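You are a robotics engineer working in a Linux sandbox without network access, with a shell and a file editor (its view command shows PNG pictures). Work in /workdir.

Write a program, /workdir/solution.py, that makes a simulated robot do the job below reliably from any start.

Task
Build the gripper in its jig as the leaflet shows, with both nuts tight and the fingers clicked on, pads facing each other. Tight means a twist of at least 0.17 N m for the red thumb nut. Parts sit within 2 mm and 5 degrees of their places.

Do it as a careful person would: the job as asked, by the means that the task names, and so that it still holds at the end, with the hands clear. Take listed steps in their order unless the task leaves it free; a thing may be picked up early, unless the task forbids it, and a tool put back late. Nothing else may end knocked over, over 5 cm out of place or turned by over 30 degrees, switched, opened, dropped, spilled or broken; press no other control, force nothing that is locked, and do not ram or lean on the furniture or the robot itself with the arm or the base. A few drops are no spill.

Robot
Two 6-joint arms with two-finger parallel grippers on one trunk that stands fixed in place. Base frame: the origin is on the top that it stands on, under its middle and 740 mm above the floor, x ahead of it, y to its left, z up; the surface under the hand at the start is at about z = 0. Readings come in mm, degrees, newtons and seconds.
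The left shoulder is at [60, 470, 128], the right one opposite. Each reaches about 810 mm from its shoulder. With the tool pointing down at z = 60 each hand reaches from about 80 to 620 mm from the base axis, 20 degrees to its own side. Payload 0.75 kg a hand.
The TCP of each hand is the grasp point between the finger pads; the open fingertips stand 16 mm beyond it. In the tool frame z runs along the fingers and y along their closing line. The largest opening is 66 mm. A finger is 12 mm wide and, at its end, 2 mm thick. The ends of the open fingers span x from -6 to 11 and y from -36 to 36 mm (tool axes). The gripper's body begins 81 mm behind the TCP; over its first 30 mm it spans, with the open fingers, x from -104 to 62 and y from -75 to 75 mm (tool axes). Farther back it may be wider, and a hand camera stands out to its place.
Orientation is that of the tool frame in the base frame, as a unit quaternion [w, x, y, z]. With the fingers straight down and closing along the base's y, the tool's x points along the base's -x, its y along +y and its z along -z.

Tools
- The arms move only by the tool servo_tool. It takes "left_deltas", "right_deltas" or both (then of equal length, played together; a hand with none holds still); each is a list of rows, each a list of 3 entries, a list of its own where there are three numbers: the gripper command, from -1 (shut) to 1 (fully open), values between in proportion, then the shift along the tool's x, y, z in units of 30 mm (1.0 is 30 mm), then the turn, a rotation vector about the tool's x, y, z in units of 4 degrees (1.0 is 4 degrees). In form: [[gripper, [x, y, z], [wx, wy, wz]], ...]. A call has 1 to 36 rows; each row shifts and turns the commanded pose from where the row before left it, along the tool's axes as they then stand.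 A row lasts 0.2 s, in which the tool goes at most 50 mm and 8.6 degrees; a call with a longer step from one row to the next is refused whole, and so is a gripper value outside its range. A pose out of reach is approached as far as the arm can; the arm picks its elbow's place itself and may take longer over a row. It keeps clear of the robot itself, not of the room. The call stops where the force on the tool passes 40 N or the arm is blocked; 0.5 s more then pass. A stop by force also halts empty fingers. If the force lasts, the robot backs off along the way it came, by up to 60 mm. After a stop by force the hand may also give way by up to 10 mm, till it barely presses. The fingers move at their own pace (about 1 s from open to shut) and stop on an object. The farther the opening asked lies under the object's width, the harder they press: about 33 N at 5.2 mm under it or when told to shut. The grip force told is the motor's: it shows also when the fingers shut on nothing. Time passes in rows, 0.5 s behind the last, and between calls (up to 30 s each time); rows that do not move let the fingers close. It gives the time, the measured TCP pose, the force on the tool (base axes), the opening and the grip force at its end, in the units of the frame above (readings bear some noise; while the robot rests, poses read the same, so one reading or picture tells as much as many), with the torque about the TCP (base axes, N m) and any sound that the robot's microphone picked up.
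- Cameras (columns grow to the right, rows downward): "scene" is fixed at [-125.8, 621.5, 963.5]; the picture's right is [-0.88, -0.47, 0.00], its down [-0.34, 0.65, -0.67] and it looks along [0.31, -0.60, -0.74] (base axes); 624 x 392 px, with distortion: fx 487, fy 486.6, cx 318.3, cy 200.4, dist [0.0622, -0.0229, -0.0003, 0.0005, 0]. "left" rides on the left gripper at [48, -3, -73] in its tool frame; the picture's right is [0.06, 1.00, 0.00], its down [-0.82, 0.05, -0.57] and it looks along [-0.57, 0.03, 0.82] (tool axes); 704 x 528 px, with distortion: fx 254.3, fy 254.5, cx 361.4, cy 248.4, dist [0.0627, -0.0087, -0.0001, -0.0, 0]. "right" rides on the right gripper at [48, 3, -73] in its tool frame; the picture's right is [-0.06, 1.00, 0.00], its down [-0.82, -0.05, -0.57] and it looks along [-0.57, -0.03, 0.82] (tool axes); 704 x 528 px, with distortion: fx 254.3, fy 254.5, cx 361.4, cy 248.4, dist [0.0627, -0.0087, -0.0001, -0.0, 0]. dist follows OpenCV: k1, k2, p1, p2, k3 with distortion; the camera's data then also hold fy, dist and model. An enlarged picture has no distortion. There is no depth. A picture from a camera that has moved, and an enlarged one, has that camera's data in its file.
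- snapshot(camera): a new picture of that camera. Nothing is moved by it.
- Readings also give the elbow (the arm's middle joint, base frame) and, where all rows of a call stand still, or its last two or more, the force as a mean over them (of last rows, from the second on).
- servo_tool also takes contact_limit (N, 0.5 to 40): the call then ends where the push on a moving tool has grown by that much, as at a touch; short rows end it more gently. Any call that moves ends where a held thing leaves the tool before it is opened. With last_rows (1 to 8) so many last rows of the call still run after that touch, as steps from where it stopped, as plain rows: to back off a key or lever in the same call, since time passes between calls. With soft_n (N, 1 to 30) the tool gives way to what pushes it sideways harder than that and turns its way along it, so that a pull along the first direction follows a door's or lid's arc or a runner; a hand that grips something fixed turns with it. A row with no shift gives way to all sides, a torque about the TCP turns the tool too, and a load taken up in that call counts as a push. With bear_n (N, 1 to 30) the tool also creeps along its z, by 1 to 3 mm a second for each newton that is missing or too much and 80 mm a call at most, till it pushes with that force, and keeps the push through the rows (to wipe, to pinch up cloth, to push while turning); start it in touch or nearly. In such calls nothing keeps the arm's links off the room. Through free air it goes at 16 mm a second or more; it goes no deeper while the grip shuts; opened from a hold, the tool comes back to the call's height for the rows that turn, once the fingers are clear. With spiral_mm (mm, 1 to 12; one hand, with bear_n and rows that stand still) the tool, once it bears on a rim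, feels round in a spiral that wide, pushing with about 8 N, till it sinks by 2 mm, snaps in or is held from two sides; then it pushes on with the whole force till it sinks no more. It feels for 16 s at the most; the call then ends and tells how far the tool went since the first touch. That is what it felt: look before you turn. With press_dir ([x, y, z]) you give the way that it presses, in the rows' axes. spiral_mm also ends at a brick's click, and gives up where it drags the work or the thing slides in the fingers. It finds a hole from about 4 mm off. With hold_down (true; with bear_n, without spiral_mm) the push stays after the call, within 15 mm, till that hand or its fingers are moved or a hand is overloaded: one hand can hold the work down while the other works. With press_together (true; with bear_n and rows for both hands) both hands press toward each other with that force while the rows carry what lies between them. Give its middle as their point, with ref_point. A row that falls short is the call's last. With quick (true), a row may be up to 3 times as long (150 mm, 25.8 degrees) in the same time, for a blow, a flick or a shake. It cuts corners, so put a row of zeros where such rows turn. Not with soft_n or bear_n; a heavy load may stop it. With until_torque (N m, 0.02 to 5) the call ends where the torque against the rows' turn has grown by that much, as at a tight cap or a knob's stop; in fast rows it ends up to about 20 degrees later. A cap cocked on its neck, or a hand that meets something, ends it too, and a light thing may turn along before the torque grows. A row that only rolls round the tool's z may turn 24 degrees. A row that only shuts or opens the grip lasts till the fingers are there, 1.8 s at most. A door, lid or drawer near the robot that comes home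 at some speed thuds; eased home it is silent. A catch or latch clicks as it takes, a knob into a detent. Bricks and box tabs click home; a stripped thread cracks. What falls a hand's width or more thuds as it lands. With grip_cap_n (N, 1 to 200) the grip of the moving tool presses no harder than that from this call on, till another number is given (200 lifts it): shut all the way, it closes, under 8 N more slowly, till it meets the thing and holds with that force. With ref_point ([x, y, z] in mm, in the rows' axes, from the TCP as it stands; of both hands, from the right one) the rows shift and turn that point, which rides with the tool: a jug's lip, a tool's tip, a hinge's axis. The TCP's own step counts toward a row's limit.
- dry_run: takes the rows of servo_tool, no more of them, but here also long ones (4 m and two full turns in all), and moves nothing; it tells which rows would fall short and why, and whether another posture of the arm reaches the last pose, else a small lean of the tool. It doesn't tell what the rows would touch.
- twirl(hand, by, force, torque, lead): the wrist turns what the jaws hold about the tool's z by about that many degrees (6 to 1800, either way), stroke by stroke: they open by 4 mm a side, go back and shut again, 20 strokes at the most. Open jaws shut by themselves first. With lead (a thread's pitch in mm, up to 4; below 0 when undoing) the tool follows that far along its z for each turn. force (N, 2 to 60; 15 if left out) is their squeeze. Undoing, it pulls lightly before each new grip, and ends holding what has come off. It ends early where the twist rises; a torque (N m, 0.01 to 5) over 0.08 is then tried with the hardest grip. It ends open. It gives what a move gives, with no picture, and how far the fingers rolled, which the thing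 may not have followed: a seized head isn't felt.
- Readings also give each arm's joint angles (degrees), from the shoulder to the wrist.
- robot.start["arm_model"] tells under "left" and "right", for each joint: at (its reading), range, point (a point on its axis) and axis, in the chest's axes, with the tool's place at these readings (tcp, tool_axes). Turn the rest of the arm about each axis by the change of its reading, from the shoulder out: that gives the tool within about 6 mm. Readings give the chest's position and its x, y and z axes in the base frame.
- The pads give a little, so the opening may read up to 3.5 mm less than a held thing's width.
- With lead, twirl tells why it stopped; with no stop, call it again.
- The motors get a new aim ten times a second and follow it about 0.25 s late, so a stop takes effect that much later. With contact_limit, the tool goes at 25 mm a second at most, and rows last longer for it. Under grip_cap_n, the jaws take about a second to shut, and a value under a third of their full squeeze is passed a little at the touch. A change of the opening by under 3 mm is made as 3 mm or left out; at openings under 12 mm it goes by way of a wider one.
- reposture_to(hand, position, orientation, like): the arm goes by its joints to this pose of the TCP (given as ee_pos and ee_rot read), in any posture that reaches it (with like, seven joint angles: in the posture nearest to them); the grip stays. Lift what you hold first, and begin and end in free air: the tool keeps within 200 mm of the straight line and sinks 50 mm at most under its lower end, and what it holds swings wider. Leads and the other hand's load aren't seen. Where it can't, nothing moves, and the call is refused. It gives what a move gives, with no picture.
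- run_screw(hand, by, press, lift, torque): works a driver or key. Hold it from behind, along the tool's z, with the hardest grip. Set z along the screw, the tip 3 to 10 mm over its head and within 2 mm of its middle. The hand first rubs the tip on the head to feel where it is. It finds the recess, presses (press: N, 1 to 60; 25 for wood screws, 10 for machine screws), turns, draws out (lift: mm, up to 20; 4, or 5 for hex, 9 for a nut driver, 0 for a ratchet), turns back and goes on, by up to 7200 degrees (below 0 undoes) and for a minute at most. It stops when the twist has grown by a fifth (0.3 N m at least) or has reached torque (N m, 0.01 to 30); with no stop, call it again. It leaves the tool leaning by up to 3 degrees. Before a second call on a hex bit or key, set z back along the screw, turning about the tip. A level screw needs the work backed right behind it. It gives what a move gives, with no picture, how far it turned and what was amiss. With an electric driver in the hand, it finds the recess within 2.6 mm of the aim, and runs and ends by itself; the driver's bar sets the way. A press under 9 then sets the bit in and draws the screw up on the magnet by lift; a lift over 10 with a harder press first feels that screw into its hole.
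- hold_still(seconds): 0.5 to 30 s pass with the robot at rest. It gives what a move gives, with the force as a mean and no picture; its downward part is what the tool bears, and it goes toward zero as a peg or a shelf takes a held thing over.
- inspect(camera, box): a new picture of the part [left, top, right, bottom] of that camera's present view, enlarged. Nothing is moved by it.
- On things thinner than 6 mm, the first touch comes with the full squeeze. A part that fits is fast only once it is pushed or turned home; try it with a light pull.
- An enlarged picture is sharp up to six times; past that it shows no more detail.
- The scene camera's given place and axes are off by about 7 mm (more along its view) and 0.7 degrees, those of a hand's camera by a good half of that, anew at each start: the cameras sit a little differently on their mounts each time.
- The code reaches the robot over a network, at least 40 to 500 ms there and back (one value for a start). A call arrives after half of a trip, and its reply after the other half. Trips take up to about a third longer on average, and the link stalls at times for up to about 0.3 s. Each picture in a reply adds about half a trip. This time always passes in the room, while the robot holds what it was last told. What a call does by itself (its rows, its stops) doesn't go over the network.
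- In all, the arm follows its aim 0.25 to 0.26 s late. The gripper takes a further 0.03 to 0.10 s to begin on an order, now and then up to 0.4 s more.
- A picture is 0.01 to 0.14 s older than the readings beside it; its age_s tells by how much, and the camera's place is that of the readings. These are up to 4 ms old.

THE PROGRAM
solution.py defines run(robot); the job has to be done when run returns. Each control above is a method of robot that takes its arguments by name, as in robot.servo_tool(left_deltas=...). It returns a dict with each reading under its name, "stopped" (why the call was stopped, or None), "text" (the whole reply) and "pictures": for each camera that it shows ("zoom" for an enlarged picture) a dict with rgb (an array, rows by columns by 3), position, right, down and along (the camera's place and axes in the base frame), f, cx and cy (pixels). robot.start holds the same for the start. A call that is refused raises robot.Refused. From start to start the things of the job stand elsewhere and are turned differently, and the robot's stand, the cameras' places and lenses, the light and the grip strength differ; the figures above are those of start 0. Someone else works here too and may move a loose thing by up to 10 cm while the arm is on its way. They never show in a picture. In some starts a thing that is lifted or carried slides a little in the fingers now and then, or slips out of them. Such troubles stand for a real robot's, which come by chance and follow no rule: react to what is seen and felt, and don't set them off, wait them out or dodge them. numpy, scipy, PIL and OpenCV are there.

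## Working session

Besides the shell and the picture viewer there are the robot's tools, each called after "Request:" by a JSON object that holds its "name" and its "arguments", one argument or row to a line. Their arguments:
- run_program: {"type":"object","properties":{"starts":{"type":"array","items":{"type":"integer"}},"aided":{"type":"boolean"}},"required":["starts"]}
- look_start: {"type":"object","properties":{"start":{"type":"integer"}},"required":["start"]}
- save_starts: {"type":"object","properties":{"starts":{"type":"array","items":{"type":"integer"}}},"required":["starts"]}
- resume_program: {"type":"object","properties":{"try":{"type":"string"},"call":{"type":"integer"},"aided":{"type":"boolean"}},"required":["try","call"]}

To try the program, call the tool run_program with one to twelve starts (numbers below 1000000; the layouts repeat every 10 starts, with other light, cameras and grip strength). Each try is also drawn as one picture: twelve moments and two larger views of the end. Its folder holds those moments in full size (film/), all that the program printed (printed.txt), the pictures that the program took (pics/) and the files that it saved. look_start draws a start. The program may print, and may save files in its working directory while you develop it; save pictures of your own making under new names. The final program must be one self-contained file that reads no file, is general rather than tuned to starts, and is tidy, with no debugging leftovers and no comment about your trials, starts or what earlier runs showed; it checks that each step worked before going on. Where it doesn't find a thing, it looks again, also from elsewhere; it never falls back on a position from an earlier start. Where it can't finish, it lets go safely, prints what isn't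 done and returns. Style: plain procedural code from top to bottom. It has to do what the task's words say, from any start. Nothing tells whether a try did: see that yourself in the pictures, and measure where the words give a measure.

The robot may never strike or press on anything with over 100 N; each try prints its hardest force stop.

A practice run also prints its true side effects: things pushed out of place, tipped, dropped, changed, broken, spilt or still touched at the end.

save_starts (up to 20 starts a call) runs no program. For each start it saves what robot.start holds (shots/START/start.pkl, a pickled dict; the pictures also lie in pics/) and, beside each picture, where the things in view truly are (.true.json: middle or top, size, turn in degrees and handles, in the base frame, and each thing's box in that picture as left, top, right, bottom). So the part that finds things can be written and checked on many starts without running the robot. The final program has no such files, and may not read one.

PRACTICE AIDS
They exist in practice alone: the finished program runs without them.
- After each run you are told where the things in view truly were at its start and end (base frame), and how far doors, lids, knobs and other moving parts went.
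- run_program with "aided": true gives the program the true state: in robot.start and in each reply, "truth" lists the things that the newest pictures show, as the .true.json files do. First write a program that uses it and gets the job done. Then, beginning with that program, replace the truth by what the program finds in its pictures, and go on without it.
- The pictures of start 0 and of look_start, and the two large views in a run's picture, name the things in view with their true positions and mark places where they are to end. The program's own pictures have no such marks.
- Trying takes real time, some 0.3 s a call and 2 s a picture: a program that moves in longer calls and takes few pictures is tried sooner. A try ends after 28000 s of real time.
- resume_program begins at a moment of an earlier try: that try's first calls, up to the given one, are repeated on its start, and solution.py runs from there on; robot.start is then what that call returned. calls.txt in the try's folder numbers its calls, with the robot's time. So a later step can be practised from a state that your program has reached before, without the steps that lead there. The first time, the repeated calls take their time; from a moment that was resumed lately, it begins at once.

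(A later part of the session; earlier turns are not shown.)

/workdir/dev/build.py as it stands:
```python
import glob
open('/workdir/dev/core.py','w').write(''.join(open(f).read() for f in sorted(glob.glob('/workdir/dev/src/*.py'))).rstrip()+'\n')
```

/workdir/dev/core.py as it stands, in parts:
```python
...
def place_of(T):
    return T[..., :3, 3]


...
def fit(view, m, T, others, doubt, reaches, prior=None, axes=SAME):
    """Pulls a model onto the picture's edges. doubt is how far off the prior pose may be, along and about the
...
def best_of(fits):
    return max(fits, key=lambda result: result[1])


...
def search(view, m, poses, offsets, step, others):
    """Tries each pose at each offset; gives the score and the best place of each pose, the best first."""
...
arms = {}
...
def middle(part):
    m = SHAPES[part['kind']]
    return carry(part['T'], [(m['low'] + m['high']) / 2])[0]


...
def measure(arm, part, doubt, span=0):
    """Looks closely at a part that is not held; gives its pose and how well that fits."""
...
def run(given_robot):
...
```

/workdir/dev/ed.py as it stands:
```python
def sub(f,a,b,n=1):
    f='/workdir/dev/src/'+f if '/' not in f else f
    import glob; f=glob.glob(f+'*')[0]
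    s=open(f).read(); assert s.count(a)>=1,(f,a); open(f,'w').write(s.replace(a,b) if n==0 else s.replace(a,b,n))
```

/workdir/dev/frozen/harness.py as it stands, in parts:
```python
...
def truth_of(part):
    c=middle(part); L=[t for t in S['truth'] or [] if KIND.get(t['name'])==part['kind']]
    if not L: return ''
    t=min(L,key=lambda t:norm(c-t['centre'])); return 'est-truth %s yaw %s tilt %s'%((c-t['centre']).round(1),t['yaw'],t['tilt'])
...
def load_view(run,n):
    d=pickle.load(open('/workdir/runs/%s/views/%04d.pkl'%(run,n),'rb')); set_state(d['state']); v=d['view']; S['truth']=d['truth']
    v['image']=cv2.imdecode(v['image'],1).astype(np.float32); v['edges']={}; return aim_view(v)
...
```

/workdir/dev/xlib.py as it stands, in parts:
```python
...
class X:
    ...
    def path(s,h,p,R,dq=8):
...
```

```bash
cd /workdir/dev; cat ed.py freeze.sh; cat harness.py; cat t50.py; ls /workdir/runs/041_start85 | head -40; ls t5*.py
```

```text
def sub(f,a,b,n=1):
    f='/workdir/dev/src/'+f if '/' not in f else f
    import glob; f=glob.glob(f+'*')[0]
    s=open(f).read(); assert s.count(a)>=1,(f,a); open(f,'w').write(s.replace(a,b) if n==0 else s.replace(a,b,n))
#!/bin/bash
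cd /workdir/dev; python build.py; mkdir -p frozen; cp core.py harness.py dv.py frozen/
printf "import sys\nsys.path.insert(0,'/workdir/dev/frozen')\nfrom harness import full as run\n" > /workdir/solution.py
"""dev only: logs what core does"""
import sys,os,time,pickle,traceback,functools
os.environ['OPENBLAS_NUM_THREADS']='1'
sys.path.insert(0,os.path.dirname(os.path.abspath(__file__)))
import numpy as np, cv2
cv2.setNumThreads(1)
import core
from core import *
from dv import draw, KIND
np.set_printoptions(precision=2,suppress=True,linewidth=200)
S=dict(n=0,t=0,depth=0,truth=None,pic=0,reply=None,verbose=1)
OUT=[None]
def log(*a):
    print('%d %.0fs'%(S['n'],S['t']),' '*S['depth']+' '.join(str(x) for x in a),file=OUT[0],flush=True)
class Proxy:
    def __init__(s,r): s.r=r; s.start=r.start; s.Refused=r.Refused
    def __getattr__(s,name):
        f=getattr(s.r,name)
        def g(*a,**k):
            S['n']+=1
            r=f(*a,**k); S['t']=r.get('time_s',S['t'])
            if r.get('truth') and 'pictures' in r and r['pictures']: S['truth']=r['truth']
            if name not in('dry_run','inspect','snapshot'):
                S['reply']=r
                extra=[l for l in r['text'].split('\n') if l.strip() and not l.startswith(('left_','right_','chest','time_s','left joints allow','right joints allow'))]
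                if extra or r['stopped']: log('   !',name,r['stopped'] and r['stopped'][:110],[e[:150] for e in extra if e!=r['stopped']])
            elif name=='dry_run' and 'every row is in reach' not in r['text']: log('   dry:',r['text'][:200].replace('\n',' '))
            return r
        return g
def P(T): return np.round(untwist(T),1).tolist()
def rel(T): return np.round(untwist(inv(world['jig'])@T),2).tolist()
def truth_of(part):
    c=middle(part); L=[t for t in S['truth'] or [] if KIND.get(t['name'])==part['kind']]
    if not L: return ''
    t=min(L,key=lambda t:norm(c-t['centre'])); return 'est-truth %s yaw %s tilt %s'%((c-t['centre']).round(1),t['yaw'],t['tilt'])
def wrap(name,before=None,after=None):
    f=getattr(core,name)
    @functools.wraps(f)
    def g(*a,**k):
        if before: log(name,before(*a,**k))
        S['depth']+=1; t=time.process_time()
        try: r=f(*a,**k)
        except Trouble as e:
            if before or after: log(name,'TROUBLE',e)
            raise
        finally: S['depth']-=1
        if after:
            x=after(r,*a,**k)
            if x is not None: log(name,'->',x,('cpu %.0f'%(time.process_time()-t) if time.process_time()-t>3 else ''))
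        return r
    setattr(core,name,g)
def overlay(view,m,T,others,q,tag=''):
    os.makedirs('fits',exist_ok=True); kind=([n for n,x in SHAPES.items() if x is m]+['x'])[0]
    im=draw(view,[(m,T)],others); cv2.putText(im,'%d %s %.2f'%(view['n'],kind,q),(5,20),0,.7,(0,0,255),2)
    cv2.imwrite('fits/%04d_%s%s.jpg'%(view['n'],kind,tag),im)
def save_fit(r,view,m,T,others,doubt,**k):
    if m is not SHAPES['jig']: overlay(view,m,r[0],others,r[1])
    S['lastfit']=(r[1],gap_between(k.get('prior',T) if k.get('prior') is not None else T,r[0]))
def save_view(view,arm,*a):
    os.makedirs('views',exist_ok=True); view['n']=S['n']
    v={a:b for a,b in view.items() if a not in('edges','colours','above','fixed')}; v['image']=cv2.imencode('.png',view['image'].round().astype(np.uint8))[1]
    pickle.dump(dict(view=v,truth=S['truth'],state=state(False)),open('views/%04d.pkl'%S['n'],'wb'))
def load_view(run,n):
    d=pickle.load(open('/workdir/runs/%s/views/%04d.pkl'%(run,n),'rb')); set_state(d['state']); v=d['view']; S['truth']=d['truth']
    v['image']=cv2.imdecode(v['image'],1).astype(np.float32); v['edges']={}; return aim_view(v)
def state(full=True):
    slim=lambda p:{k:v for k,v in p.items() if k!='view'}
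    A={h:dict(a,held=None if not a['held'] else [i for i,p in enumerate(parts) if p is a['held']][0]) for h,a in arms.items()}
    return dict(arms=A,world={k:v for k,v in world.items() if full or np.size(v)<100},parts=[slim(p) for p in parts],n=S['n'])
def set_state(d):
    parts[:]=d['parts']; world.update(d['world']); arms.update(d['arms']); S['n']=d['n']
    for a in arms.values(): a.setdefault('fix',SAME); a['held']=None if a['held'] is None else parts[a['held']]
def lf(): return 'q %.2f d %s'%(S['lastfit'][0],S['lastfit'][1].round(1).tolist())
def force(arm): return np.round(S['reply'][arm['hand']+'_wrist_force']).tolist()
def checkpoint(tag):
    pickle.dump(state(),open('ck_%s.pkl'%tag,'wb')); log('CHECKPOINT',tag,S['n'])
def restore(path): set_state(pickle.load(open(path,'rb')))
def install(robot):
    OUT[0]=open('out.txt','w'); core.robot=Proxy(robot); core.print=lambda *a:log('PRINT',*a)
    wrap('fit_well',None,save_fit); wrap('look',None,save_view)
    if S['verbose']>1: wrap('calibrate',None,lambda r,V:'jig %s n %s rms %s'%(P(world['jig']),[sum('jig' in v and v['hand']==h for v in V) for h in arms],np.array([gap_between(world['jig'],v['T']@v['jig']) for v in V if 'jig' in v]).std(0)))
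    wrap('calibrate_on_jig',None,lambda r,V:[a['flaws'][[0,1,2,3,4,5,12,13,14]].round(1).tolist() for a in arms.values()])
    wrap('confirm',lambda a,p:(p['kind'],middle(p).round().tolist(),round(float(p['score']),2)),lambda r,a,p:str(r and round(r['score'],2)))
    for n in ('seek','seek_askew'): wrap(n,None,lambda r,*a:'%s %s %.2f lean %.0f %s'%(r['kind'],middle(r).round().tolist(),r['score'],lean_of(r['T']),truth_of(r)) if r else 'none')
    wrap('find_askew',None,lambda r,*a:'; '.join('%.2f lean %.0f %s'%(p['score'],lean_of(p['T']),truth_of(p)) for p in r[:2]))
    wrap('plan',None,lambda r,p,pl=None,rest=None:'none' if not r else '%s %s grip %s w %.1f c %.1f lean %.0f/%.0f last %s to %s'%(p['kind'],r[0]['hand'],P(r[1]['tool']@shift(PAD,0,TIP)),r[1]['width'],r[1]['cost'],*[np.degrees(np.arccos(-(T@r[1]['tool'])[2,2].clip(-1,1))) for T in r[2:4]],r[4],P(r[3])))
    wrap('measure',None,lambda r,a,p,*x,**k:lf()+' '+truth_of(dict(p,T=r[0]))+(' rel %s'%rel(r[0]) if p['fitted'] else ''))
    wrap('see_hold',None,lambda r,a:'%.2f '%r+lf()+' gap %.1f '%a['gap']+truth_of(a['held']))
    def s0(a,T,pt,above=0,within=.4): S['n0']=S['n']; return None
    f=core.settle
    def settle2(a,T,pt,above=0,within=.4):
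        n=S['n']; f(a,T,pt,above,within); log('settle',S['n']-n,gap_between(T@frame(pt),tool_at(a)@frame(pt)).round(2).tolist())
    core.settle=settle2
    f2=core.drive
    def drive2(a,goals,pressing=False,*x,**k):
        r=f2(a,goals,pressing,*x,**k)
        if pressing: log('press: short by',gap_between(tool_at(a,goals[-1]),tool_at(a))[:3].round(1).tolist(),'F',force(a),'rel',rel(a['held']['T']) if a['held'] else '')
        return r
    core.drive=drive2
    wrap('stir',None,lambda r,a,p,rad:'%s F %s rel %s'%(rad,force(a),rel(a['held']['T'])))
    for n in ('pick','insert','set_down','recover','click_on','grip_in_place'): wrap(n,lambda *a:'')
    wrap('free_roll',None,lambda r,*a:r[1]); wrap('tighten',None,lambda r,a,l:'%.2f q6 %.0f'%(r,a['q'][5]-l))
    wrap('roll',None,lambda r,a,ang,step=22,**k:None if not k and abs(step-22)<1 and a['grip']>-1 else 'q6 %.0f T %.2f gap %.1f tip %s'%(a['q'][5],r[a['hand']+'_torque'][2],a['gap'],rel(tool_at(a)@shift(0,0,16.5))[:3]))
    wrap('see_slide',None,lambda r,a,e:None if r else 'end %d UNSURE'%e)
    wrap('anchor',None,lambda r,a:'q %.2f fix %s'%(S['lastfit'][0],untwist(inv(world['jig']@shift(0,0,60))@a['fix']@world['jig']@shift(0,0,60)).round(1).tolist()))
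    wrap('misfit',None,lambda r,p:'%s q %.2f off %s %s'%(p['kind'],S['lastfit'][0],untwist(inv(seat_of(p))@p['T']).round(1).tolist(),truth_of(p)))
    wrap('note_slide',None,lambda r,e,st:'end %d by %.1f now %.1f %s'%(e,st,slide_of(e),truth_of(sliders(e)[0])))
    wrap('hemmed_in',None,lambda r,p:'%s %s'%(p['kind'],r)); wrap('survey',None,lambda r:checkpoint('survey')); wrap('fit_part',None,lambda r,k,e:checkpoint('%s%d'%(k,e)))
def guarded(f):
    try: f()
    except BaseException: log(traceback.format_exc())
    log('END cpu %.0f'%time.process_time())
def rewind(run,n,ck):
    """state at picture n of a run, big arrays from a checkpoint"""
    restore(ck); set_state(pickle.load(open('/workdir/runs/%s/views/%04d.pkl'%(run,n),'rb'))['state'])

def full(robot):
    install(robot); guarded(lambda:core.run(core.robot))


def sabotaged(robot):
    """practice only: lets parts fall on purpose"""
    install(robot); key=int(abs(robot.start['left_ee_pos'][0]*1000+robot.start['right_ee_pos'][2]*7919))%100000; dice=np.random.default_rng(key)
    import json; todo=json.load(open('/workdir/dev/frozen/sabotage.json')); done=set(); f=core.carry_out
    over=list(dice.permutation(todo['over'])[:todo['n_over']]); bench=list(dice.permutation(todo['bench'])[:todo['n_bench']]); log('SABOTAGE over',over,'bench',bench)
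    def drop(arm):
        set_jaws(arm,66); core.robot.hold_still(seconds=1); raise Trouble('SABOTAGE')
    def carry_out2(part,leg):
        k=part['kind']; arm,grip=leg[:2]
        if k in bench:
            bench.remove(k); part['T']=leg[2]; core.pick(arm,part,grip); drop(arm)
        if k in over and leg[4]:
            over.remove(k); part['T']=leg[2]; core.pick(arm,part,grip)
            for _ in range(9):
                off=frame((*dice.uniform(-30,30,2),0))@yawed(leg[3],dice.uniform(-35,35))
                if try_travel(arm,raised(off@inv(arm['hold']),ENTRY[k]+35)): drop(arm)
            raise Trouble('no sabotage')
        return f(part,leg)
    core.carry_out=carry_out2
    fp=core.fit_part
    def fp2(k,e):
        if not over and not bench and not any(p['kind']==k for p in []) and todo['stop']: raise Trouble('test over')
        fp(k,e)
    core.fit_part=fp2
    guarded(lambda:core.run(core.robot))
"""rack in the hand: cases"""
from harness import *
import glob,re
def cases(pat):
    for d in sorted(glob.glob('/workdir/runs/'+pat)):
        if not os.path.exists(d+'/ck_survey.pkl'): continue
        kind=None
        for l in open(d+'/out.txt'):
            m=re.search(r'plan -> (\w+) \w+ grip .* w ([\d.]+)',l)
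            if m: kind,w=m[1],float(m[2])
            if 'see_hold -> ' in l and kind=='rack': yield os.path.basename(d),int(l.split()[0]),w
def err(part):
    c=middle(part); t=min([t for t in S['truth'] if KIND.get(t['name'])=='rack'],key=lambda t:norm(c-t['centre']))
    return lean_of(part['T']),t['tilt'],c-t['centre']
if __name__=='__main__':
  for run,n,w in list(cases('038_*'))+list(cases('041_*')):
    v=load_view(run,n); arm=arms[v['hand']]
    if not arm['held'] or arm['held']['kind']!='rack': continue
    core.look=lambda *a:v; s0=arm['sharpness']; d=core.see_hold(arm); l,t,e=err(arm['held'])
    print(run[-2:],n,w,'sharp %.2f->%.2f'%(s0,arm['sharpness']),'lean %.1f true %d'%(l,t),e.round(1),'<<<' if abs(l-t)>2 else '')
calls.txt
ck_body0.pkl
ck_cover0.pkl
ck_finger0.pkl
ck_finger1.pkl
ck_motor0.pkl
ck_nut0.pkl
ck_nut1.pkl
ck_pinion0.pkl
ck_plate0.pkl
ck_rack0.pkl
ck_rack1.pkl
ck_survey.pkl
film
film.png
fits
out.txt
pics
printed.txt
solution.py
views
t5.py
t50.py
```

```bash
cd /workdir/dev; python - <<'E'
from ed import sub
sub('c_', """    rivals = m.get('lookalikes', []) if best[1] < .9 else []
    return best_of([best] + [fit(view, m, best[0] @ step, others, doubt, reaches, prior @ step, axes) for step in rivals])
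""", """    steps = m.get('lookalikes', []) if best[1] < .9 else []
    return best_of([best] + [fit(view, m, best[0] @ s, others, doubt, reaches, prior @ s, axes) for s in steps])
""")
E
python build.py; awk 'length>120' core.py
sed -n '/^28[0-9] /,/^34[0-9] /p' ../runs/041_start85/out.txt | cut -c1-220 | head -70
cat > t51.py <<'E'
"""rack on the bench: replay of measure"""
from harness import *
import glob,re
for d in sorted(glob.glob('/workdir/runs/041_*')+glob.glob('/workdir/runs/038_*')):
    if not os.path.exists(d+'/ck_survey.pkl'): continue
    kind=None; first=False
    for l in open(d+'/out.txt'):
        m=re.search(r'plan -> (\w+) \w+ grip .* w ([\d.]+)',l)
        if m: kind=m[1]; first=True
        if 'measure -> ' in l and kind=='rack':
            n=int(l.split()[0]); run=os.path.basename(d); v=load_view(run,n); arm=arms[v['hand']]
            core.look=lambda *a:v
            racks=[p for p in parts if p['kind']=='rack' and not p['fitted']]
            if not racks: continue
            part=min(racks,key=lambda p:norm(middle(p)-place_of(v['tool'])))
            T,q=core.measure(arm,part,np.array((8,8,1.5,.7,.7,8)),10) if first else core.measure(arm,part,np.array((2,2,1,.5,.5,2)))
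            print(run[-2:],n,first,'q %.2f'%q,truth_of(dict(part,T=T)),'| was',l.split('->')[1].strip()[:7],l.split('est-truth')[-1].strip()[:22]); first=False
E
OPENBLAS_NUM_THREADS=1 python t51.py
```

```text
283 564s  anchor -> q 0.74 fix [-0.8, -0.7, 0.2, 0.0, -0.4, -0.0] 
284 564s  misfit -> rack q 0.91 off [1.0, -0.4, 0.8, -0.6, -0.4, -0.4] est-truth [ 4.3 -1.   0.5] yaw -91.0 tilt 0 
284 564s  note_slide -> end 0 by 1.0 now 1.0 est-truth [ 4.1 -0.8 -0.3] yaw -91.0 tilt 0 
284 564s CHECKPOINT rack0 284
285 564s  plan -> rack right grip [20.0, 1.5, 15.0, 180.0, 0.0, 0.0] w 7.0 c 1.9 lean 0/0 last True to [94.2, -0.2, 56.7, 0.0, 0.0, -89.7] 
288 574s  anchor -> q 0.72 fix [-0.8, -0.2, -0.7, -0.0, -0.2, 0.0] 
289 574s   note_slide -> end 0 by -0.3 now 0.6 est-truth [ 4.1 -1.2 -0.3] yaw -91.0 tilt 0 
289 574s  pick 
292 583s   measure -> q 0.77 d [-5.2, -3.2, -0.0, -0.0, 0.2, -1.4] est-truth [ 0.1 -2.5 -0. ] yaw -153.0 tilt 0 
297 592s   measure -> q 0.77 d [-0.4, -0.1, -0.4, 0.2, -0.0, 0.0] est-truth [-0.3 -2.6 -0.4] yaw -153.0 tilt 0 
301 600s   settle 4 [-0.17, -0.09, -0.49, -1.3, 0.8, 0.13]
305 605s   see_hold -> 3.23 q 0.71 d [1.2, 1.1, -0.6, -1.2, 1.7, 0.2] gap 5.8 est-truth [ 1.5 -1.9 -1.6] yaw -153.0 tilt 0 
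305 605s  insert 
308 611s   see_hold -> 0.98 q 0.81 d [0.1, -0.2, 0.4, 1.1, -0.5, 0.3] gap 5.8 est-truth [ 4.1  3.1 -1.4] yaw 90.0 tilt 3 
309 611s   anchor -> q 0.71 fix [-0.5, -0.1, -0.6, 0.1, -0.3, 0.1] 
317 628s   settle 7 [-0.02, 0.78, 3.17, 0.03, 0.31, 0.09]
318 628s   see_hold -> 0.24 q 0.80 d [-0.0, 0.0, 0.1, 0.2, 0.0, 0.2] gap 5.8 est-truth [ 4.3  2.2 -1.6] yaw 90.0 tilt 4 
319 631s   press: short by [0.5, 0.3, 3.0] F [-1.0, -9.0, 5.0] rel [-0.4, -15.22, 65.13, -0.74, 0.65, -179.76]
320 632s   press: short by [0.6, 0.8, 6.4] F [1.0, 11.0, 6.0] rel [0.42, -15.65, 64.6, 0.77, -0.38, -179.69]
321 639s    press: short by [0.6, -2.3, -0.7] F [0.0, 1.0, 6.0] rel [-3.71, -15.59, 59.67, -1.15, -0.47, -179.83]
321 639s   stir -> 2 F [0.0, 1.0, 6.0] rel [-3.71, -15.59, 59.67, -1.15, -0.47, -179.83] 
322 639s   see_hold -> 0.64 q 0.80 d [-0.2, 0.4, 0.2, 0.5, 0.6, -0.1] gap 5.8 est-truth [ 3.8  2.7 -6.4] yaw 89.0 tilt 11 
327 646s  anchor -> q 0.74 fix [-0.5, -0.0, -0.8, -0.1, -0.3, 0.0] 
328 646s  misfit -> rack q 0.65 off [2.9, 0.6, 2.3, -1.2, -0.1, -1.2] est-truth [ 3.4  3.7 -6. ] yaw 88.0 tilt 15 
328 646s  note_slide -> end 1 by 2.9 now 3.5 est-truth [ 2.4  3.6 -8.3] yaw 88.0 tilt 15 
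331 653s  anchor -> q 0.66 fix [-0.8, -0.0, -0.8, -0.0, -0.4, 0.0] 
332 653s   note_slide -> end 0 by 0.0 now 0.7 est-truth [ 4.1 -1.1 -0.3] yaw -91.0 tilt 0 
333 653s  see_slide -> end 1 UNSURE 
336 662s  anchor -> q 0.69 fix [-0.7, -0.2, -0.5, 0.2, -0.6, 0.0] 
337 662s  see_slide -> end 1 UNSURE 
340 671s  anchor -> q 0.70 fix [-0.8, 0.0, -0.1, -0.2, -0.4, 0.1] 
60 242 True q 0.81 est-truth [ 0.6  2.1 -0. ] yaw 57.0 tilt 0 | was q 0.81  [ 0.6  2.1 -0. ] yaw 5
60 247 False q 0.87 est-truth [ 0.3  2.2 -0.2] yaw 57.0 tilt 0 | was q 0.87  [ 0.3  2.2 -0.2] yaw 5
60 289 True q 0.88 est-truth [ 3.5  3.  -0.7] yaw -27.0 tilt 0 | was q 0.88  [ 3.5  3.  -0.7] yaw -
60 294 False q 0.89 est-truth [ 3.4  3.2 -0.7] yaw -27.0 tilt 0 | was q 0.89  [ 3.4  3.2 -0.7] yaw -
61 89 True q 0.94 est-truth [-0.7  2.   0.6] yaw -20.0 tilt 0 | was q 0.94  [-0.7  2.   0.6] yaw -
61 94 False q 0.94 est-truth [-0.8  2.2  0.6] yaw -20.0 tilt 0 | was q 0.94  [-0.8  2.2  0.6] yaw -
61 504 True q 0.94 est-truth [ 0.7  2.5 -0.5] yaw 134.0 tilt 0 | was q 0.94  [ 0.7  2.5 -0.5] yaw 1
61 509 False q 0.94 est-truth [ 0.7  2.2 -0.4] yaw 134.0 tilt 0 | was q 0.94  [ 0.7  2.2 -0.4] yaw 1
61 549 True q 0.93 est-truth [-1.8 -0.1 -1.5] yaw -91.0 tilt 0 | was q 0.93  [-1.8 -0.1 -1.5] yaw -
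61 554 False q 0.94 est-truth [-1.9 -0.4 -1.6] yaw -91.0 tilt 0 | was q 0.94  [-1.9 -0.3 -1.6] yaw -
62 259 True q 0.94 est-truth [1.4 2.1 0.2] yaw -64.0 tilt 0 | was q 0.94  [1.4 2.1 0.2] yaw -64.
62 264 False q 0.95 est-truth [1.7 1.8 0.1] yaw -64.0 tilt 0 | was q 0.95  [1.7 1.8 0.1] yaw -64.
62 310 True q 0.92 est-truth [ 3.4  2.3 -0.4] yaw -15.0 tilt 0 | was q 0.92  [ 3.4  2.3 -0.4] yaw -
62 315 False q 0.94 est-truth [ 3.6  2.4 -0.4] yaw -15.0 tilt 0 | was q 0.94  [ 3.6  2.4 -0.4] yaw -
63 268 True q 0.94 est-truth [ 1.2 -2.8  1. ] yaw -6.0 tilt 0 | was q 0.94  [ 1.2 -2.8  1. ] yaw -
63 273 False q 0.96 est-truth [ 1.6 -2.7  0.7] yaw -6.0 tilt 0 | was q 0.96  [ 1.6 -2.7  0.7] yaw -
63 317 True q 0.94 est-truth [-4.3 -3.7 -0.3] yaw 75.0 tilt 0 | was q 0.94  [-4.3 -3.7 -0.3] yaw 7
63 322 False q 0.93 est-truth [-4.2 -3.4 -0.4] yaw 75.0 tilt 0 | was q 0.93  [-4.2 -3.4 -0.4] yaw 7
65 246 True q 0.85 est-truth [ 4.9  1.1 -0.1] yaw 156.0 tilt 0 | was q 0.85  [ 4.9  1.1 -0.1] yaw 1
65 251 False q 0.86 est-truth [5.  1.1 0.1] yaw 156.0 tilt 0 | was q 0.86  [5.  1.1 0.1] yaw 156.
65 283 True q 0.92 est-truth [ 5.3  0.6 -0.8] yaw -153.0 tilt 0 | was q 0.92  [ 5.3  0.6 -0.8] yaw -
65 288 False q 0.92 est-truth [ 5.2  0.6 -0.5] yaw -153.0 tilt 0 | was q 0.92  [ 5.2  0.6 -0.5] yaw -
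67 293 True q 0.90 est-truth [-1.3 -0.  -0. ] yaw 141.0 tilt 0 | was q 0.90  [-1.3 -0.  -0. ] yaw 1
67 298 False q 0.89 est-truth [-1.5 -0.1 -0.2] yaw 141.0 tilt 0 | was q 0.89  [-1.5 -0.1 -0.2] yaw 1
67 323 True q 0.93 est-truth [-2.9 -0.2  0.8] yaw -30.0 tilt 0 | was q 0.93  [-2.9 -0.2  0.9] yaw -
67 328 False q 0.94 est-truth [-2.8 -0.1  1.1] yaw -30.0 tilt 0 | was q 0.94  [-2.8 -0.1  1.1] yaw -
67 367 True q 0.92 est-truth [-2.6 -0.5 -0.8] yaw -73.0 tilt 0 | was q 0.92  [-2.6 -0.5 -0.8] yaw -
67 372 False q 0.92 est-truth [-2.4 -0.6 -0.8] yaw -73.0 tilt 0 | was q 0.92  [-2.4 -0.6 -0.8] yaw -
68 259 True q 0.95 est-truth [-2.1 -1.1  0.2] yaw 91.0 tilt 0 | was q 0.95  [-2.1 -1.1  0.2] yaw 9
68 264 False q 0.94 est-truth [-2.1 -1.3  0.2] yaw 91.0 tilt 0 | was q 0.94  [-2.1 -1.3  0.1] yaw 9
68 306 True q 0.93 est-truth [-1.6 -0.7 -0.6] yaw -46.0 tilt 0 | was q 0.93  [-1.6 -0.7 -0.6] yaw -
68 311 False q 0.93 est-truth [-1.8 -0.6 -0.5] yaw -46.0 tilt 0 | was q 0.93  [-1.8 -0.6 -0.5] yaw -
69 80 True q 0.94 est-truth [ 0.2 -1.3  0.5] yaw 19.0 tilt 0 | was q 0.94  [ 0.2 -1.3  0.5] yaw 1
69 85 False q 0.93 est-truth [ 0.2 -1.4  0.6] yaw 19.0 tilt 0 | was q 0.93  [ 0.2 -1.4  0.6] yaw 1
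69 264 True q 0.91 est-truth [-2.   0.9 -0.5] yaw -93.0 tilt 0 | was q 0.91  [-2.   0.9 -0.5] yaw -
69 269 False q 0.92 est-truth [-1.9  0.5 -0.9] yaw -93.0 tilt 0 | was q 0.92  [-1.9  0.5 -0.9] yaw -
69 309 True q 0.89 est-truth [-3.8  3.2 -0.8] yaw 59.0 tilt 0 | was q 0.89  [-3.8  3.2 -0.8] yaw 5
69 314 False q 0.90 est-truth [-3.7  3.3 -0.9] yaw 59.0 tilt 0 | was q 0.90  [-3.7  3.3 -0.9] yaw 5
78 265 True q 0.96 est-truth [-1.   0.3  0.3] yaw 91.0 tilt 0 | was q 0.96  [-1.   0.3  0.3] yaw 9
78 270 False q 0.95 est-truth [-1.3  0.2  0.2] yaw 91.0 tilt 0 | was q 0.95  [-1.3  0.2  0.2] yaw 9
78 308 True q 0.93 est-truth [-0.9  0.7 -0.4] yaw -46.0 tilt 0 | was q 0.93  [-0.9  0.7 -0.4] yaw -
78 313 False q 0.93 est-truth [-0.4  0.4 -0.3] yaw -46.0 tilt 0 | was q 0.93  [-0.4  0.4 -0.3] yaw -
80 241 True q 0.86 est-truth [-0.3  2.6  0. ] yaw 57.0 tilt 0 | was q 0.86  [-0.3  2.6  0. ] yaw 5
80 246 False q 0.89 est-truth [-0.3  2.8 -0.1] yaw 57.0 tilt 0 | was q 0.88  [-0.3  2.8 -0.1] yaw 5
80 284 True q 0.89 est-truth [ 3.1  2.7 -0.6] yaw -27.0 tilt 0 | was q 0.89  [ 3.1  2.7 -0.6] yaw -
80 289 False q 0.90 est-truth [ 2.9  2.8 -0.4] yaw -27.0 tilt 0 | was q 0.89  [ 2.9  2.8 -0.4] yaw -
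81 102 True q 0.95 est-truth [-0.3  1.6  0.3] yaw -20.0 tilt 0 | was q 0.95  [-0.3  1.6  0.3] yaw -
81 107 False q 0.90 est-truth [-0.4  1.9  0. ] yaw -20.0 tilt 0 | was q 0.91  [-0.4  1.9  0. ] yaw -
81 303 True q 0.90 est-truth [ 0.7  1.9 -0.4] yaw 134.0 tilt 0 | was q 0.90  [ 0.7  1.9 -0.4] yaw 1
81 308 False q 0.90 est-truth [ 0.4  2.4 -0.4] yaw 134.0 tilt 0 | was q 0.90  [ 0.4  2.4 -0.4] yaw 1
81 337 True q 0.94 est-truth [ 0.2 -1.2 -1.4] yaw -90.0 tilt 0 | was q 0.94  [ 0.2 -1.2 -1.4] yaw -
81 342 False q 0.95 est-truth [ 0.4 -1.2 -1.6] yaw -90.0 tilt 0 | was q 0.95  [ 0.4 -1.2 -1.6] yaw -
82 235 True q 0.94 est-truth [1.1 1.5 0.2] yaw -64.0 tilt 0 | was q 0.94  [1.1 1.5 0.3] yaw -64.
82 240 False q 0.95 est-truth [1. 1. 0.] yaw -64.0 tilt 0 | was q 0.95  [1. 1. 0.] yaw -64.0 t
82 281 True q 0.91 est-truth [ 2.1  1.7 -0.7] yaw -15.0 tilt 0 | was q 0.91  [ 2.1  1.7 -0.7] yaw -
82 286 False q 0.93 est-truth [ 2.4  1.7 -0.8] yaw -15.0 tilt 0 | was q 0.93  [ 2.4  1.7 -0.8] yaw -
83 251 True q 0.93 est-truth [ 1.7 -2.5  1.2] yaw -6.0 tilt 0 | was q 0.94  [ 1.7 -2.5  1.2] yaw -
83 256 False q 0.93 est-truth [ 1.6 -2.4  1. ] yaw -6.0 tilt 0 | was q 0.93  [ 1.6 -2.4  1. ] yaw -
83 294 True q 0.93 est-truth [-4.5 -3.9 -0.2] yaw 75.0 tilt 0 | was q 0.93  [-4.5 -3.9 -0.2] yaw 7
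83 299 False q 0.92 est-truth [-4.6 -4.  -0.2] yaw 75.0 tilt 0 | was q 0.92  [-4.6 -4.  -0.2] yaw 7
84 329 True q 0.94 est-truth [-1.2 -2.5 -1. ] yaw 178.0 tilt 0 | was q 0.94  [-1.2 -2.5 -1. ] yaw 1
84 334 False q 0.92 est-truth [-1.5 -2.5 -0.7] yaw 178.0 tilt 0 | was q 0.92  [-1.5 -2.5 -0.7] yaw 1
84 375 True q 0.86 est-truth [-0.4 -2.4  0.7] yaw 174.0 tilt 0 | was q 0.86  [-0.4 -2.4  0.7] yaw 1
84 380 False q 0.89 est-truth [-0.6 -2.4  0.6] yaw 174.0 tilt 0 | was q 0.89  [-0.6 -2.4  0.6] yaw 1
85 256 True q 0.84 est-truth [ 5.1  0.8 -0.1] yaw 156.0 tilt 0 | was q 0.84  [ 5.1  0.8 -0.1] yaw 1
85 261 False q 0.85 est-truth [5.2 0.8 0.2] yaw 156.0 tilt 0 | was q 0.85  [5.2 0.8 0.2] yaw 156.
85 292 True q 0.89 est-truth [ 5.2  0.2 -0.9] yaw -153.0 tilt 0 | was q 0.77  [ 0.1 -2.5 -0. ] yaw -
85 297 False q 0.93 est-truth [ 5.3  0.3 -0.5] yaw -153.0 tilt 0 | was q 0.77  [-0.3 -2.6 -0.4] yaw -
86 251 True q 0.94 est-truth [2.7 1.4 1.6] yaw 107.0 tilt 0 | was q 0.94  [2.7 1.4 1.6] yaw 107.
86 256 False q 0.95 est-truth [2.7 1.5 1.5] yaw 107.0 tilt 0 | was q 0.95  [2.8 1.5 1.5] yaw 107.
86 297 True q 0.91 est-truth [2.6 1.6 0.6] yaw -86.0 tilt 0 | was q 0.91  [2.6 1.6 0.6] yaw -86.
86 302 False q 0.92 est-truth [2.7 1.7 0.3] yaw -86.0 tilt 0 | was q 0.93  [2.7 1.7 0.3] yaw -86.
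87 341 True q 0.90 est-truth [-1.4 -0.2  0.1] yaw 141.0 tilt 0 | was q 0.90  [-1.4 -0.2  0.1] yaw 1
87 346 False q 0.89 est-truth [-1.2 -0.2  0. ] yaw 141.0 tilt 0 | was q 0.89  [-1.2 -0.2  0. ] yaw 1
87 368 True q 0.93 est-truth [-1.7 -0.7  0.6] yaw -31.0 tilt 0 | was q 0.93  [-1.7 -0.7  0.6] yaw -
87 373 False q 0.91 est-truth [-1.6 -0.6  0.6] yaw -31.0 tilt 0 | was q 0.91  [-1.6 -0.6  0.6] yaw -
87 409 True q 0.93 est-truth [-2.1 -0.3 -0.9] yaw -73.0 tilt 0 | was q 0.93  [-2.1 -0.3 -0.9] yaw -
87 414 False q 0.93 est-truth [-2.1 -0.4 -0.8] yaw -73.0 tilt 0 | was q 0.93  [-2.1 -0.4 -0.7] yaw -
```

```bash
cd /workdir/dev; awk '$1>=400 && $1<=470' ../runs/041_start83/out.txt | cut -c1-330 | head -50; echo; awk '$1>=430 && $1<=452' ../runs/041_start84/out.txt | cut -c1-330 | head -30; echo;  awk '$1>=100 && $1<=130' ../runs/041_start87/out.txt | cut -c1-330 | head -30
```

```text
401 798s   measure -> q 0.89 d [-0.1, -0.8, -1.4, -0.1, -0.2, -0.9] est-truth [-0.6  0.3 -1.4] yaw -12.0 tilt 0 
406 804s   measure -> q 0.91 d [0.2, 0.1, -0.2, -0.1, -0.2, -0.1] est-truth [-0.5  0.4 -1.6] yaw -12.0 tilt 0 
407 807s   settle 1 [-0.25, -0.13, -0.12, 1.2, -0.57, -0.01]
411 812s   see_hold -> 0.54 q 0.97 d [0.0, -0.5, -0.0, -0.2, -0.7, -0.0] gap 20.8 est-truth [-0.9  0.6 -1.4] yaw -12.0 tilt 0 
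412 812s      dry: left hand would fall short: row 3, 4, 5, 6, 7, 8, 9, 10, 11, 12, 13, 14, 15, 16, 17, 18, 19, 20, 21, 22, 23, 24, 25, 26, 27, 28, 29, 30, 31, 32, 33 (row 3: the arm would meet the robot's body; short b
413 812s      dry: left hand would fall short: row 2, 3, 4, 5, 6, 7, 8, 9, 10, 11, 12, 13, 14, 15, 16, 17, 18, 19, 20, 21, 22, 23, 24 (row 2: the arm would meet the robot's body; short by 11.0 mm and 14.0 degrees; anoth
414 812s      dry: left hand would fall short: row 2, 3, 4, 5, 6, 7, 8, 9, 10, 11, 12, 13, 14, 15, 16, 17, 18 (row 2: the arm would meet the robot's body; short by 14.0 mm and 19.0 degrees; another posture of the arm re
414 812s   free_roll TROUBLE no room to turn the nut
414 812s  PRINT Trying again: no room to turn the nut
414 812s  recover 
418 820s   set_down 
421 822s    see_hold -> 0.11 q 0.97 d [0.0, -0.0, 0.1, 0.0, -0.1, -0.0] gap 20.8 est-truth [-0.2  1.7 -2.1] yaw 28.0 tilt 1 
425 829s    settle 3 [-0.68, -0.47, 2.97, -0.05, -0.3, 0.24]
426 831s    press: short by [-0.8, 0.2, 0.4] F [1.0, -1.0, 4.0] rel [255.83, 221.01, -2.22, -0.25, -1.27, -89.06]
429 835s  recover 
430 835s      dry: left hand would fall short: row 3 (row 3: the arm would meet the robot's body; short by 11.0 mm and 0.0 degrees; another posture of the arm reaches the last pose)
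430 835s  plan -> nut left grip [3.5, 0.0, 3.0, 180.0, 0.0, 0.0] w 22.0 c 1.7 lean 0/0 last True to [74.7, 51.9, 74.5, 0.0, 0.0, -0.7] cpu 3
430 835s  pick 
434 842s   measure -> q 0.91 d [0.1, 2.0, -2.0, 0.0, -0.3, -0.7] est-truth [ 0.1  2.  -2. ] yaw 29.0 tilt 0 
434 842s   pick TROUBLE the nut needs another grip
434 842s  PRINT Trying again: the nut needs another grip
434 842s  recover 
436 845s  recover 
437 845s      dry: left hand would fall short: row 3 (row 3: the arm would meet the robot's body; short by 11.0 mm and 0.0 degrees; another posture of the arm reaches the last pose)
437 845s  plan -> nut left grip [3.5, 0.0, 7.0, 180.0, 0.0, 0.0] w 22.0 c 1.9 lean 0/0 last True to [74.7, 51.9, 74.5, 0.0, 0.0, -0.7] 
437 845s  pick 
440 854s   measure -> q 0.90 d [1.1, 0.2, -0.3, 0.0, -0.0, 1.2] est-truth [ 1.1  2.2 -2.3] yaw 29.0 tilt 0 
445 861s   measure -> q 0.95 d [-0.1, -0.2, -0.2, -0.0, 0.0, 0.0] est-truth [ 1.   2.  -2.5] yaw 29.0 tilt 0 
446 864s   settle 1 [-0.42, -0.04, 0.17, 0.63, -0.78, -0.02]
450 869s   see_hold -> 0.90 q 0.96 d [-0.3, 0.0, 0.8, 0.4, 0.0, 0.0] gap 20.8 est-truth [ 0.9  2.2 -1.9] yaw 29.0 tilt 1 
451 869s  free_roll -> 195 
456 879s  see_hold -> 0.25 q 0.97 d [-0.2, -0.1, 0.0, -0.4, 0.5, -0.0] gap 20.8 est-truth [-0.9 -0.8 -0.5] yaw 101.0 tilt 2 
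457 879s  anchor -> q 0.68 fix [-0.7, -0.4, -0.2, -0.1, -0.2, 0.1] 
464 893s  settle 6 [-0.37, -0.26, 4.05, -0.09, -0.22, -0.08]
465 893s  see_hold -> 0.09 q 0.97 d [-0.1, -0.0, 0.0, 0.0, 0.3, -0.0] gap 20.8 est-truth [-0.4 -1.9 -0.8] yaw 100.0 tilt 1 
466 896s  press: short by [-0.5, -1.2, 4.2] F [1.0, 7.0, 6.0] rel [52.76, 0.52, 81.13, -0.8, -0.08, 162.89]
467 902s   press: short by [-0.5, -0.9, 3.9] F [1.0, 9.0, 6.0] rel [52.48, 0.58, 81.0, -1.15, -0.43, 162.9]
467 902s  stir -> 1.5 F [1.0, 9.0, 6.0] rel [52.48, 0.58, 81.0, -1.15, -0.43, 162.9] 
468 902s  see_hold -> 0.36 q 0.98 d [-0.1, -0.3, -0.0, -1.4, 0.2, -0.0] gap 20.8 est-truth [-0.7 -1.4 -0.1] yaw 101.0 tilt 0 
469 907s  roll -> q6 33 T 0.03 gap 20.8 tip [51.8, 0.59, 85.71] 

430 757s      dry: right hand would fall short: row 7 (row 7: the arm would meet the robot's body; short by 17.0 mm and 0.0 degrees; no clear posture reaches the last pose from here; it does with the tool turned by [0.0
431 757s      dry: right hand would fall short: row 7 (row 7: the arm would meet the robot's body; short by 17.0 mm and 0.0 degrees; no clear posture reaches the last pose from here; it does with the tool turned by [0.0
432 757s      dry: right hand would fall short: row 5, 6, 7 (row 5: the arm would meet the robot's body; short by 17.0 mm and 0.0 degrees; no clear posture reaches the last pose from here; it does with the tool turned b
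433 757s      dry: right hand would fall short: row 5, 6, 7 (row 5: the arm would meet the robot's body; short by 17.0 mm and 0.0 degrees; no clear posture reaches the last pose from here; it does with the tool turned b
434 757s  plan -> cover right grip [-36.2, 0.0, 5.0, 179.0, 0.0, 18.8] w 48.0 c 5.1 lean 12/12 last True to [173.5, -52.2, 67.0, -0.0, -0.0, -90.1] cpu 8
434 757s  pick 
437 775s   measure -> q 0.84 d [0.4, 1.0, 0.1, -0.4, -0.1, 0.1] est-truth [-3.6 -2.2 -1.2] yaw -91.0 tilt 0 
441 781s      ! servo_tool None ["right hand out of reach, approached as far as the arm can: row 4 (row 4: the arm would meet the robot's body; short by 5.0 mm and 0.0 degrees)"]
442 782s   pick TROUBLE the arm fell short
442 782s  PRINT Trying again: the arm fell short
442 782s  recover 
442 782s  recover 
446 786s      dry: right hand would fall short: row 5, 6, 7 (row 5: the arm would meet the robot's body; short by 19.0 mm and 0.0 degrees; no clear posture reaches the last pose from here; it does with the tool turned b
447 786s      dry: right hand would fall short: row 5, 6, 7 (row 5: the arm would meet the robot's body; short by 19.0 mm and 0.0 degrees; no clear posture reaches the last pose from here; it does with the tool turned b
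448 786s      dry: right hand would fall short: row 3, 4, 5, 6, 7 (row 3: the arm would meet the robot's body; short by 4.0 mm and 23.0 degrees; no clear posture reaches the last pose from here; it does with the tool tu
449 786s      dry: right hand would fall short: row 3, 4, 5, 6, 7 (row 3: the arm would meet the robot's body; short by 4.0 mm and 23.0 degrees; no clear posture reaches the last pose from here; it does with the tool tu
450 786s      dry: right hand would fall short: row 6, 7 (row 6: the arm would meet the robot's body; short by 7.0 mm and 0.0 degrees; no clear posture reaches the last pose from here; it does with the tool turned by [-
451 786s      dry: right hand would fall short: row 6, 7 (row 6: the arm would meet the robot's body; short by 7.0 mm and 0.0 degrees; no clear posture reaches the last pose from here; it does with the tool turned by [-
452 786s      dry: right hand would fall short: row 6, 7 (row 6: the arm would meet the robot's body; short by 20.0 mm and 0.0 degrees; no clear posture reaches the last pose from here; it does with the tool turned by [

100 232s      dry: right hand would fall short: row 1, 2, 3, 4, 5, 6, 7 (row 1: the arm would meet the robot's body; short by 25.0 mm and 31.0 degrees; another posture of the arm reaches the last pose)
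101 232s      dry: right hand would fall short: row 1, 2, 3, 4, 5, 6, 7 (row 1: the arm would meet the robot's body; short by 35.0 mm and 34.0 degrees; another posture of the arm reaches the last pose)
102 232s      dry: right hand would fall short: row 1, 2, 3, 4, 5, 6, 7 (row 1: the arm would meet the robot's body; short by 35.0 mm and 34.0 degrees; another posture of the arm reaches the last pose)
103 232s      dry: right hand would fall short: row 1, 2, 3, 4, 5, 6, 7 (row 1: the arm would meet the robot's body; short by 25.0 mm and 5.0 degrees; another posture of the arm reaches the last pose)
104 232s      dry: right hand would fall short: row 1, 2, 3, 4, 5, 6, 7 (row 1: the arm would meet the robot's body; short by 25.0 mm and 5.0 degrees; another posture of the arm reaches the last pose)
105 232s      dry: right hand would fall short: row 1, 2, 3, 4 (row 1: the arm would meet the robot's body; short by 10.0 mm and 1.0 degrees; another posture of the arm reaches the last pose)
106 232s      dry: right hand would fall short: row 1, 2, 3, 4 (row 1: the arm would meet the robot's body; short by 10.0 mm and 1.0 degrees; another posture of the arm reaches the last pose)
107 232s      dry: right hand would fall short: row 1, 2, 3, 4, 5, 6, 7 (row 1: the arm would meet the robot's body; short by 28.0 mm and 32.0 degrees; another posture of the arm reaches the last pose)
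108 232s      dry: right hand would fall short: row 1, 2, 3, 4, 5, 6, 7 (row 1: the arm would meet the robot's body; short by 28.0 mm and 32.0 degrees; another posture of the arm reaches the last pose)
109 232s      dry: right hand would fall short: row 1, 2, 3, 4, 5, 6, 7 (row 1: the arm would meet the robot's body; short by 34.0 mm and 35.0 degrees; another posture of the arm reaches the last pose)
110 232s      dry: right hand would fall short: row 1, 2, 3, 4, 5, 6, 7 (row 1: the arm would meet the robot's body; short by 34.0 mm and 35.0 degrees; another posture of the arm reaches the last pose)
111 232s      dry: right hand would fall short: row 1, 2, 3, 4, 5, 6, 7 (row 1: the arm would meet the robot's body; short by 27.0 mm and 2.0 degrees; another posture of the arm reaches the last pose)
112 232s      dry: right hand would fall short: row 1, 2, 3, 4, 5, 6, 7 (row 1: the arm would meet the robot's body; short by 27.0 mm and 2.0 degrees; another posture of the arm reaches the last pose)
113 232s      dry: right hand would fall short: row 1, 2, 3, 4, 5, 6, 7 (row 1: the arm would meet the robot's body; short by 17.0 mm and 5.0 degrees; another posture of the arm reaches the last pose)
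114 232s      dry: right hand would fall short: row 1, 2, 3, 4, 5, 6, 7 (row 1: the arm would meet the robot's body; short by 17.0 mm and 5.0 degrees; another posture of the arm reaches the last pose)
115 232s      dry: right hand would fall short: row 1, 2, 3, 4 (row 1: the arm would meet the robot's body; short by 13.0 mm and 2.0 degrees; another posture of the arm reaches the last pose)
116 232s      dry: right hand would fall short: row 1, 2, 3, 4 (row 1: the arm would meet the robot's body; short by 13.0 mm and 2.0 degrees; another posture of the arm reaches the last pose)
117 232s      dry: right hand would fall short: row 1, 2, 3, 4, 5, 6, 7 (row 1: the arm would meet the robot's body; short by 18.0 mm and 14.0 degrees; another posture of the arm reaches the last pose)
118 232s      dry: right hand would fall short: row 1, 2, 3, 4, 5, 6, 7 (row 1: the arm would meet the robot's body; short by 33.0 mm and 37.0 degrees; another posture of the arm reaches the last pose)
119 232s      dry: right hand would fall short: row 1, 2, 3, 4, 5, 6, 7 (row 1: the arm would meet the robot's body; short by 18.0 mm and 14.0 degrees; another posture of the arm reaches the last pose)
120 232s      dry: right hand would fall short: row 1, 2, 3, 4, 5, 6, 7 (row 1: the arm would meet the robot's body; short by 33.0 mm and 37.0 degrees; another posture of the arm reaches the last pose)
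120 232s   plan TROUBLE no clear way for the hand
120 232s  PRINT Trying again: no clear way for the hand
120 232s  recover 
120 232s  recover 
121 232s      dry: right hand would fall short: row 1, 2, 3, 4, 5, 6, 7 (row 1: the arm would meet the robot's body; short by 26.0 mm and 32.0 degrees; another posture of the arm reaches the last pose)
122 232s      dry: right hand would fall short: row 1, 2, 3, 4, 5, 6, 7 (row 1: the arm would meet the robot's body; short by 26.0 mm and 32.0 degrees; another posture of the arm reaches the last pose)
123 232s      dry: right hand would fall short: row 1, 2, 3, 4, 5, 6, 7 (row 1: the arm would meet the robot's body; short by 34.0 mm and 35.0 degrees; another posture of the arm reaches the last pose)
124 232s      dry: right hand would fall short: row 1, 2, 3, 4, 5, 6, 7 (row 1: the arm would meet the robot's body; short by 34.0 mm and 35.0 degrees; another posture of the arm reaches the last pose)
125 232s      dry: right hand would fall short: row 1, 2, 3, 4, 5, 6, 7 (row 1: the arm would meet the robot's body; short by 23.0 mm and 29.0 degrees; another posture of the arm reaches the last pose)
```

```bash
cd /workdir/dev; awk '$1>=60 && $1<=99' ../runs/041_start87/out.txt | cut -c1-200 | head -50; echo ...; awk '$1>=126 && $1<=175' ../runs/041_start87/out.txt | cut -c1-200 | grep -v 'row 1: the arm would' | head -30
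```

```text
70 136s  calibrate_on_jig -> [[-0.2, 0.1, -0.2, -0.1, -0.3, -0.3, -0.9, 2.4, -1.6], [-0.0, -0.2, -0.1, -0.5, 0.8, -0.2, -2.8, -1.6, -0.7]] cpu 24
70 136s  seek -> body [8.0, 295.0, 22.0] 0.94 lean 0 est-truth [ 0.1 -0.9  0.1] yaw 123.0 tilt 0 cpu 6
70 136s  seek -> plate [118.0, -170.0, 36.0] 0.92 lean 0 est-truth [-1.3 -1.4  0. ] yaw -37.0 tilt 0 cpu 4
70 136s  seek -> cover [205.0, 296.0, 4.0] 0.76 lean 0 est-truth [-0.8  0.1  0. ] yaw 16.0 tilt 0 cpu 5
70 136s  seek -> finger [252.0, 11.0, 6.0] 0.89 lean 103 est-truth [-0.6 -1.6  0.1] yaw -33.0 tilt 103 cpu 4
70 136s  seek -> finger [23.0, 192.0, 6.0] 0.83 lean 103 est-truth [-0. -1.  0.] yaw 179.0 tilt 103 cpu 4
74 177s   confirm ('motor', [203.0, -329.0, 27.0], 0.73)
75 177s   confirm -> 0.92 
75 177s  seek -> motor [203.0, -329.0, 27.0] 0.92 lean 0 est-truth [-2.4 -0.8 -0.9] yaw -102.0 tilt 0 
75 177s  seek -> pinion [272.0, -103.0, 10.0] 0.76 lean 0  
75 177s  seek -> nut [287.0, -264.0, 7.0] 0.95 lean 0 est-truth [-1.7 -1.5 -0. ] yaw -37.0 tilt 0 
75 177s  seek -> nut [154.0, 57.0, 7.0] 0.92 lean 0 est-truth [-0.7 -1.7 -0. ] yaw 36.0 tilt 0 
75 177s  seek -> rack [72.0, -293.0, 16.0] 0.77 lean 0 est-truth [-1.9 -1.   0. ] yaw -73.0 tilt 0 cpu 7
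77 208s   confirm ('rack', [-129.0, -139.0, 16.0], 0.49)
78 208s   confirm -> None 
85 232s   confirm ('rack', [-7.0, -89.0, 16.0], 0.54)
86 232s   confirm -> 0.85 
86 232s  seek -> rack [-7.0, -88.0, 16.0] 0.85 lean 0 est-truth [-1.7 -0.4 -0.1] yaw 141.0 tilt 0 cpu 27
86 232s CHECKPOINT survey 86
86 232s  plan -> nut left grip [-2.0, 0.0, 2.4, 0.0, 168.0, 0.0] w 22.0 c 1.7 lean 12/12 last False to [84.0, 208.0, 0.0, 0.0, 0.0, 30.0] cpu 8
86 232s hemmed_in -> nut False cpu 8
87 232s      dry: right hand would fall short: row 2, 3, 4, 5, 6, 7 (row 2: the arm would meet the robot's body; short by 11.0 mm and 7.0 degrees; no clear posture reaches the last pose from here; it 
88 232s      dry: right hand would fall short: row 2, 3, 4, 5, 6, 7 (row 2: the arm would meet the robot's body; short by 13.0 mm and 35.0 degrees; another posture of the arm reaches the last pose)
89 232s      dry: right hand would fall short: row 2, 3, 4, 5, 6, 7 (row 2: the arm would meet the robot's body; short by 21.0 mm and 33.0 degrees; another posture of the arm reaches the last pose)
90 232s  plan -> rack right grip [19.3, 1.5, 12.6, -179.0, -0.0, 18.8] w 7.0 c 1.3 lean 12/12 last False to [219.4, -63.8, 0.0, 0.0, 0.0, -30.0] cpu 6
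90 232s hemmed_in -> rack False cpu 6
91 232s      dry: right hand would fall short: row 1, 2, 3, 4, 5, 6, 7 (row 1: the arm would meet the robot's body; short by 26.0 mm and 32.0 degrees; another posture of the arm reaches the last pose)
92 232s      dry: right hand would fall short: row 1, 2, 3, 4, 5, 6, 7 (row 1: the arm would meet the robot's body; short by 26.0 mm and 32.0 degrees; another posture of the arm reaches the last pose)
93 232s      dry: right hand would fall short: row 1, 2, 3, 4, 5, 6, 7 (row 1: the arm would meet the robot's body; short by 34.0 mm and 35.0 degrees; another posture of the arm reaches the last pose)
94 232s      dry: right hand would fall short: row 1, 2, 3, 4, 5, 6, 7 (row 1: the arm would meet the robot's body; short by 34.0 mm and 35.0 degrees; another posture of the arm reaches the last pose)
95 232s      dry: right hand would fall short: row 1, 2, 3, 4, 5, 6, 7 (row 1: the arm would meet the robot's body; short by 23.0 mm and 29.0 degrees; another posture of the arm reaches the last pose)
96 232s      dry: right hand would fall short: row 1, 2, 3, 4, 5, 6, 7 (row 1: the arm would meet the robot's body; short by 23.0 mm and 29.0 degrees; another posture of the arm reaches the last pose)
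97 232s      dry: right hand would fall short: row 1, 2, 3, 4, 5, 6, 7 (row 1: the arm would meet the robot's body; short by 15.0 mm and 4.0 degrees; another posture of the arm reaches the last pose)
98 232s      dry: right hand would fall short: row 1, 2, 3, 4, 5, 6, 7 (row 1: the arm would meet the robot's body; short by 15.0 mm and 4.0 degrees; another posture of the arm reaches the last pose)
99 232s      dry: right hand would fall short: row 1, 2, 3, 4, 5, 6, 7 (row 1: the arm would meet the robot's body; short by 25.0 mm and 31.0 degrees; another posture of the arm reaches the last pose)
...
152 232s  plan -> plate left grip [53.0, 2.4, 44.5, -114.0, -114.0, -24.2] w 5.8 c 12.4 lean 24/24 last True to [73.9, -0.8, 10.0, 0.0, 0.0, 89.8] cpu 14
152 232s  pick 
155 317s   measure -> q 0.88 d [-0.5, 0.7, 0.6, -0.0, 0.3, 0.1] est-truth [-1.7 -0.8  0.6] yaw -37.0 tilt 0 
160 325s   measure -> q 0.87 d [0.2, -0.1, 0.1, 0.0, -0.0, 0.0] est-truth [-1.5 -0.9  0.7] yaw -37.0 tilt 0 
167 338s   settle 7 [0.77, -0.16, 1.76, 0.72, -0.27, -0.37]
171 344s   see_hold -> 3.01 q 0.81 d [-0.2, 0.8, -1.2, 1.1, 0.8, 0.1] gap 5.2 est-truth [-1.5 -1.2  1.3] yaw -37.0 tilt 3 
171 344s  insert 
174 349s   see_hold -> 0.88 q 0.83 d [-0.2, 0.4, -0.4, 0.1, 0.6, -0.1] gap 5.2 est-truth [-0.7 -1.2  0.1] yaw -90.0 tilt 0 
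175 349s   anchor -> q 0.80 fix [0.1, 0.3, 0.3, -0.1, -0.1, -0.0] 
```

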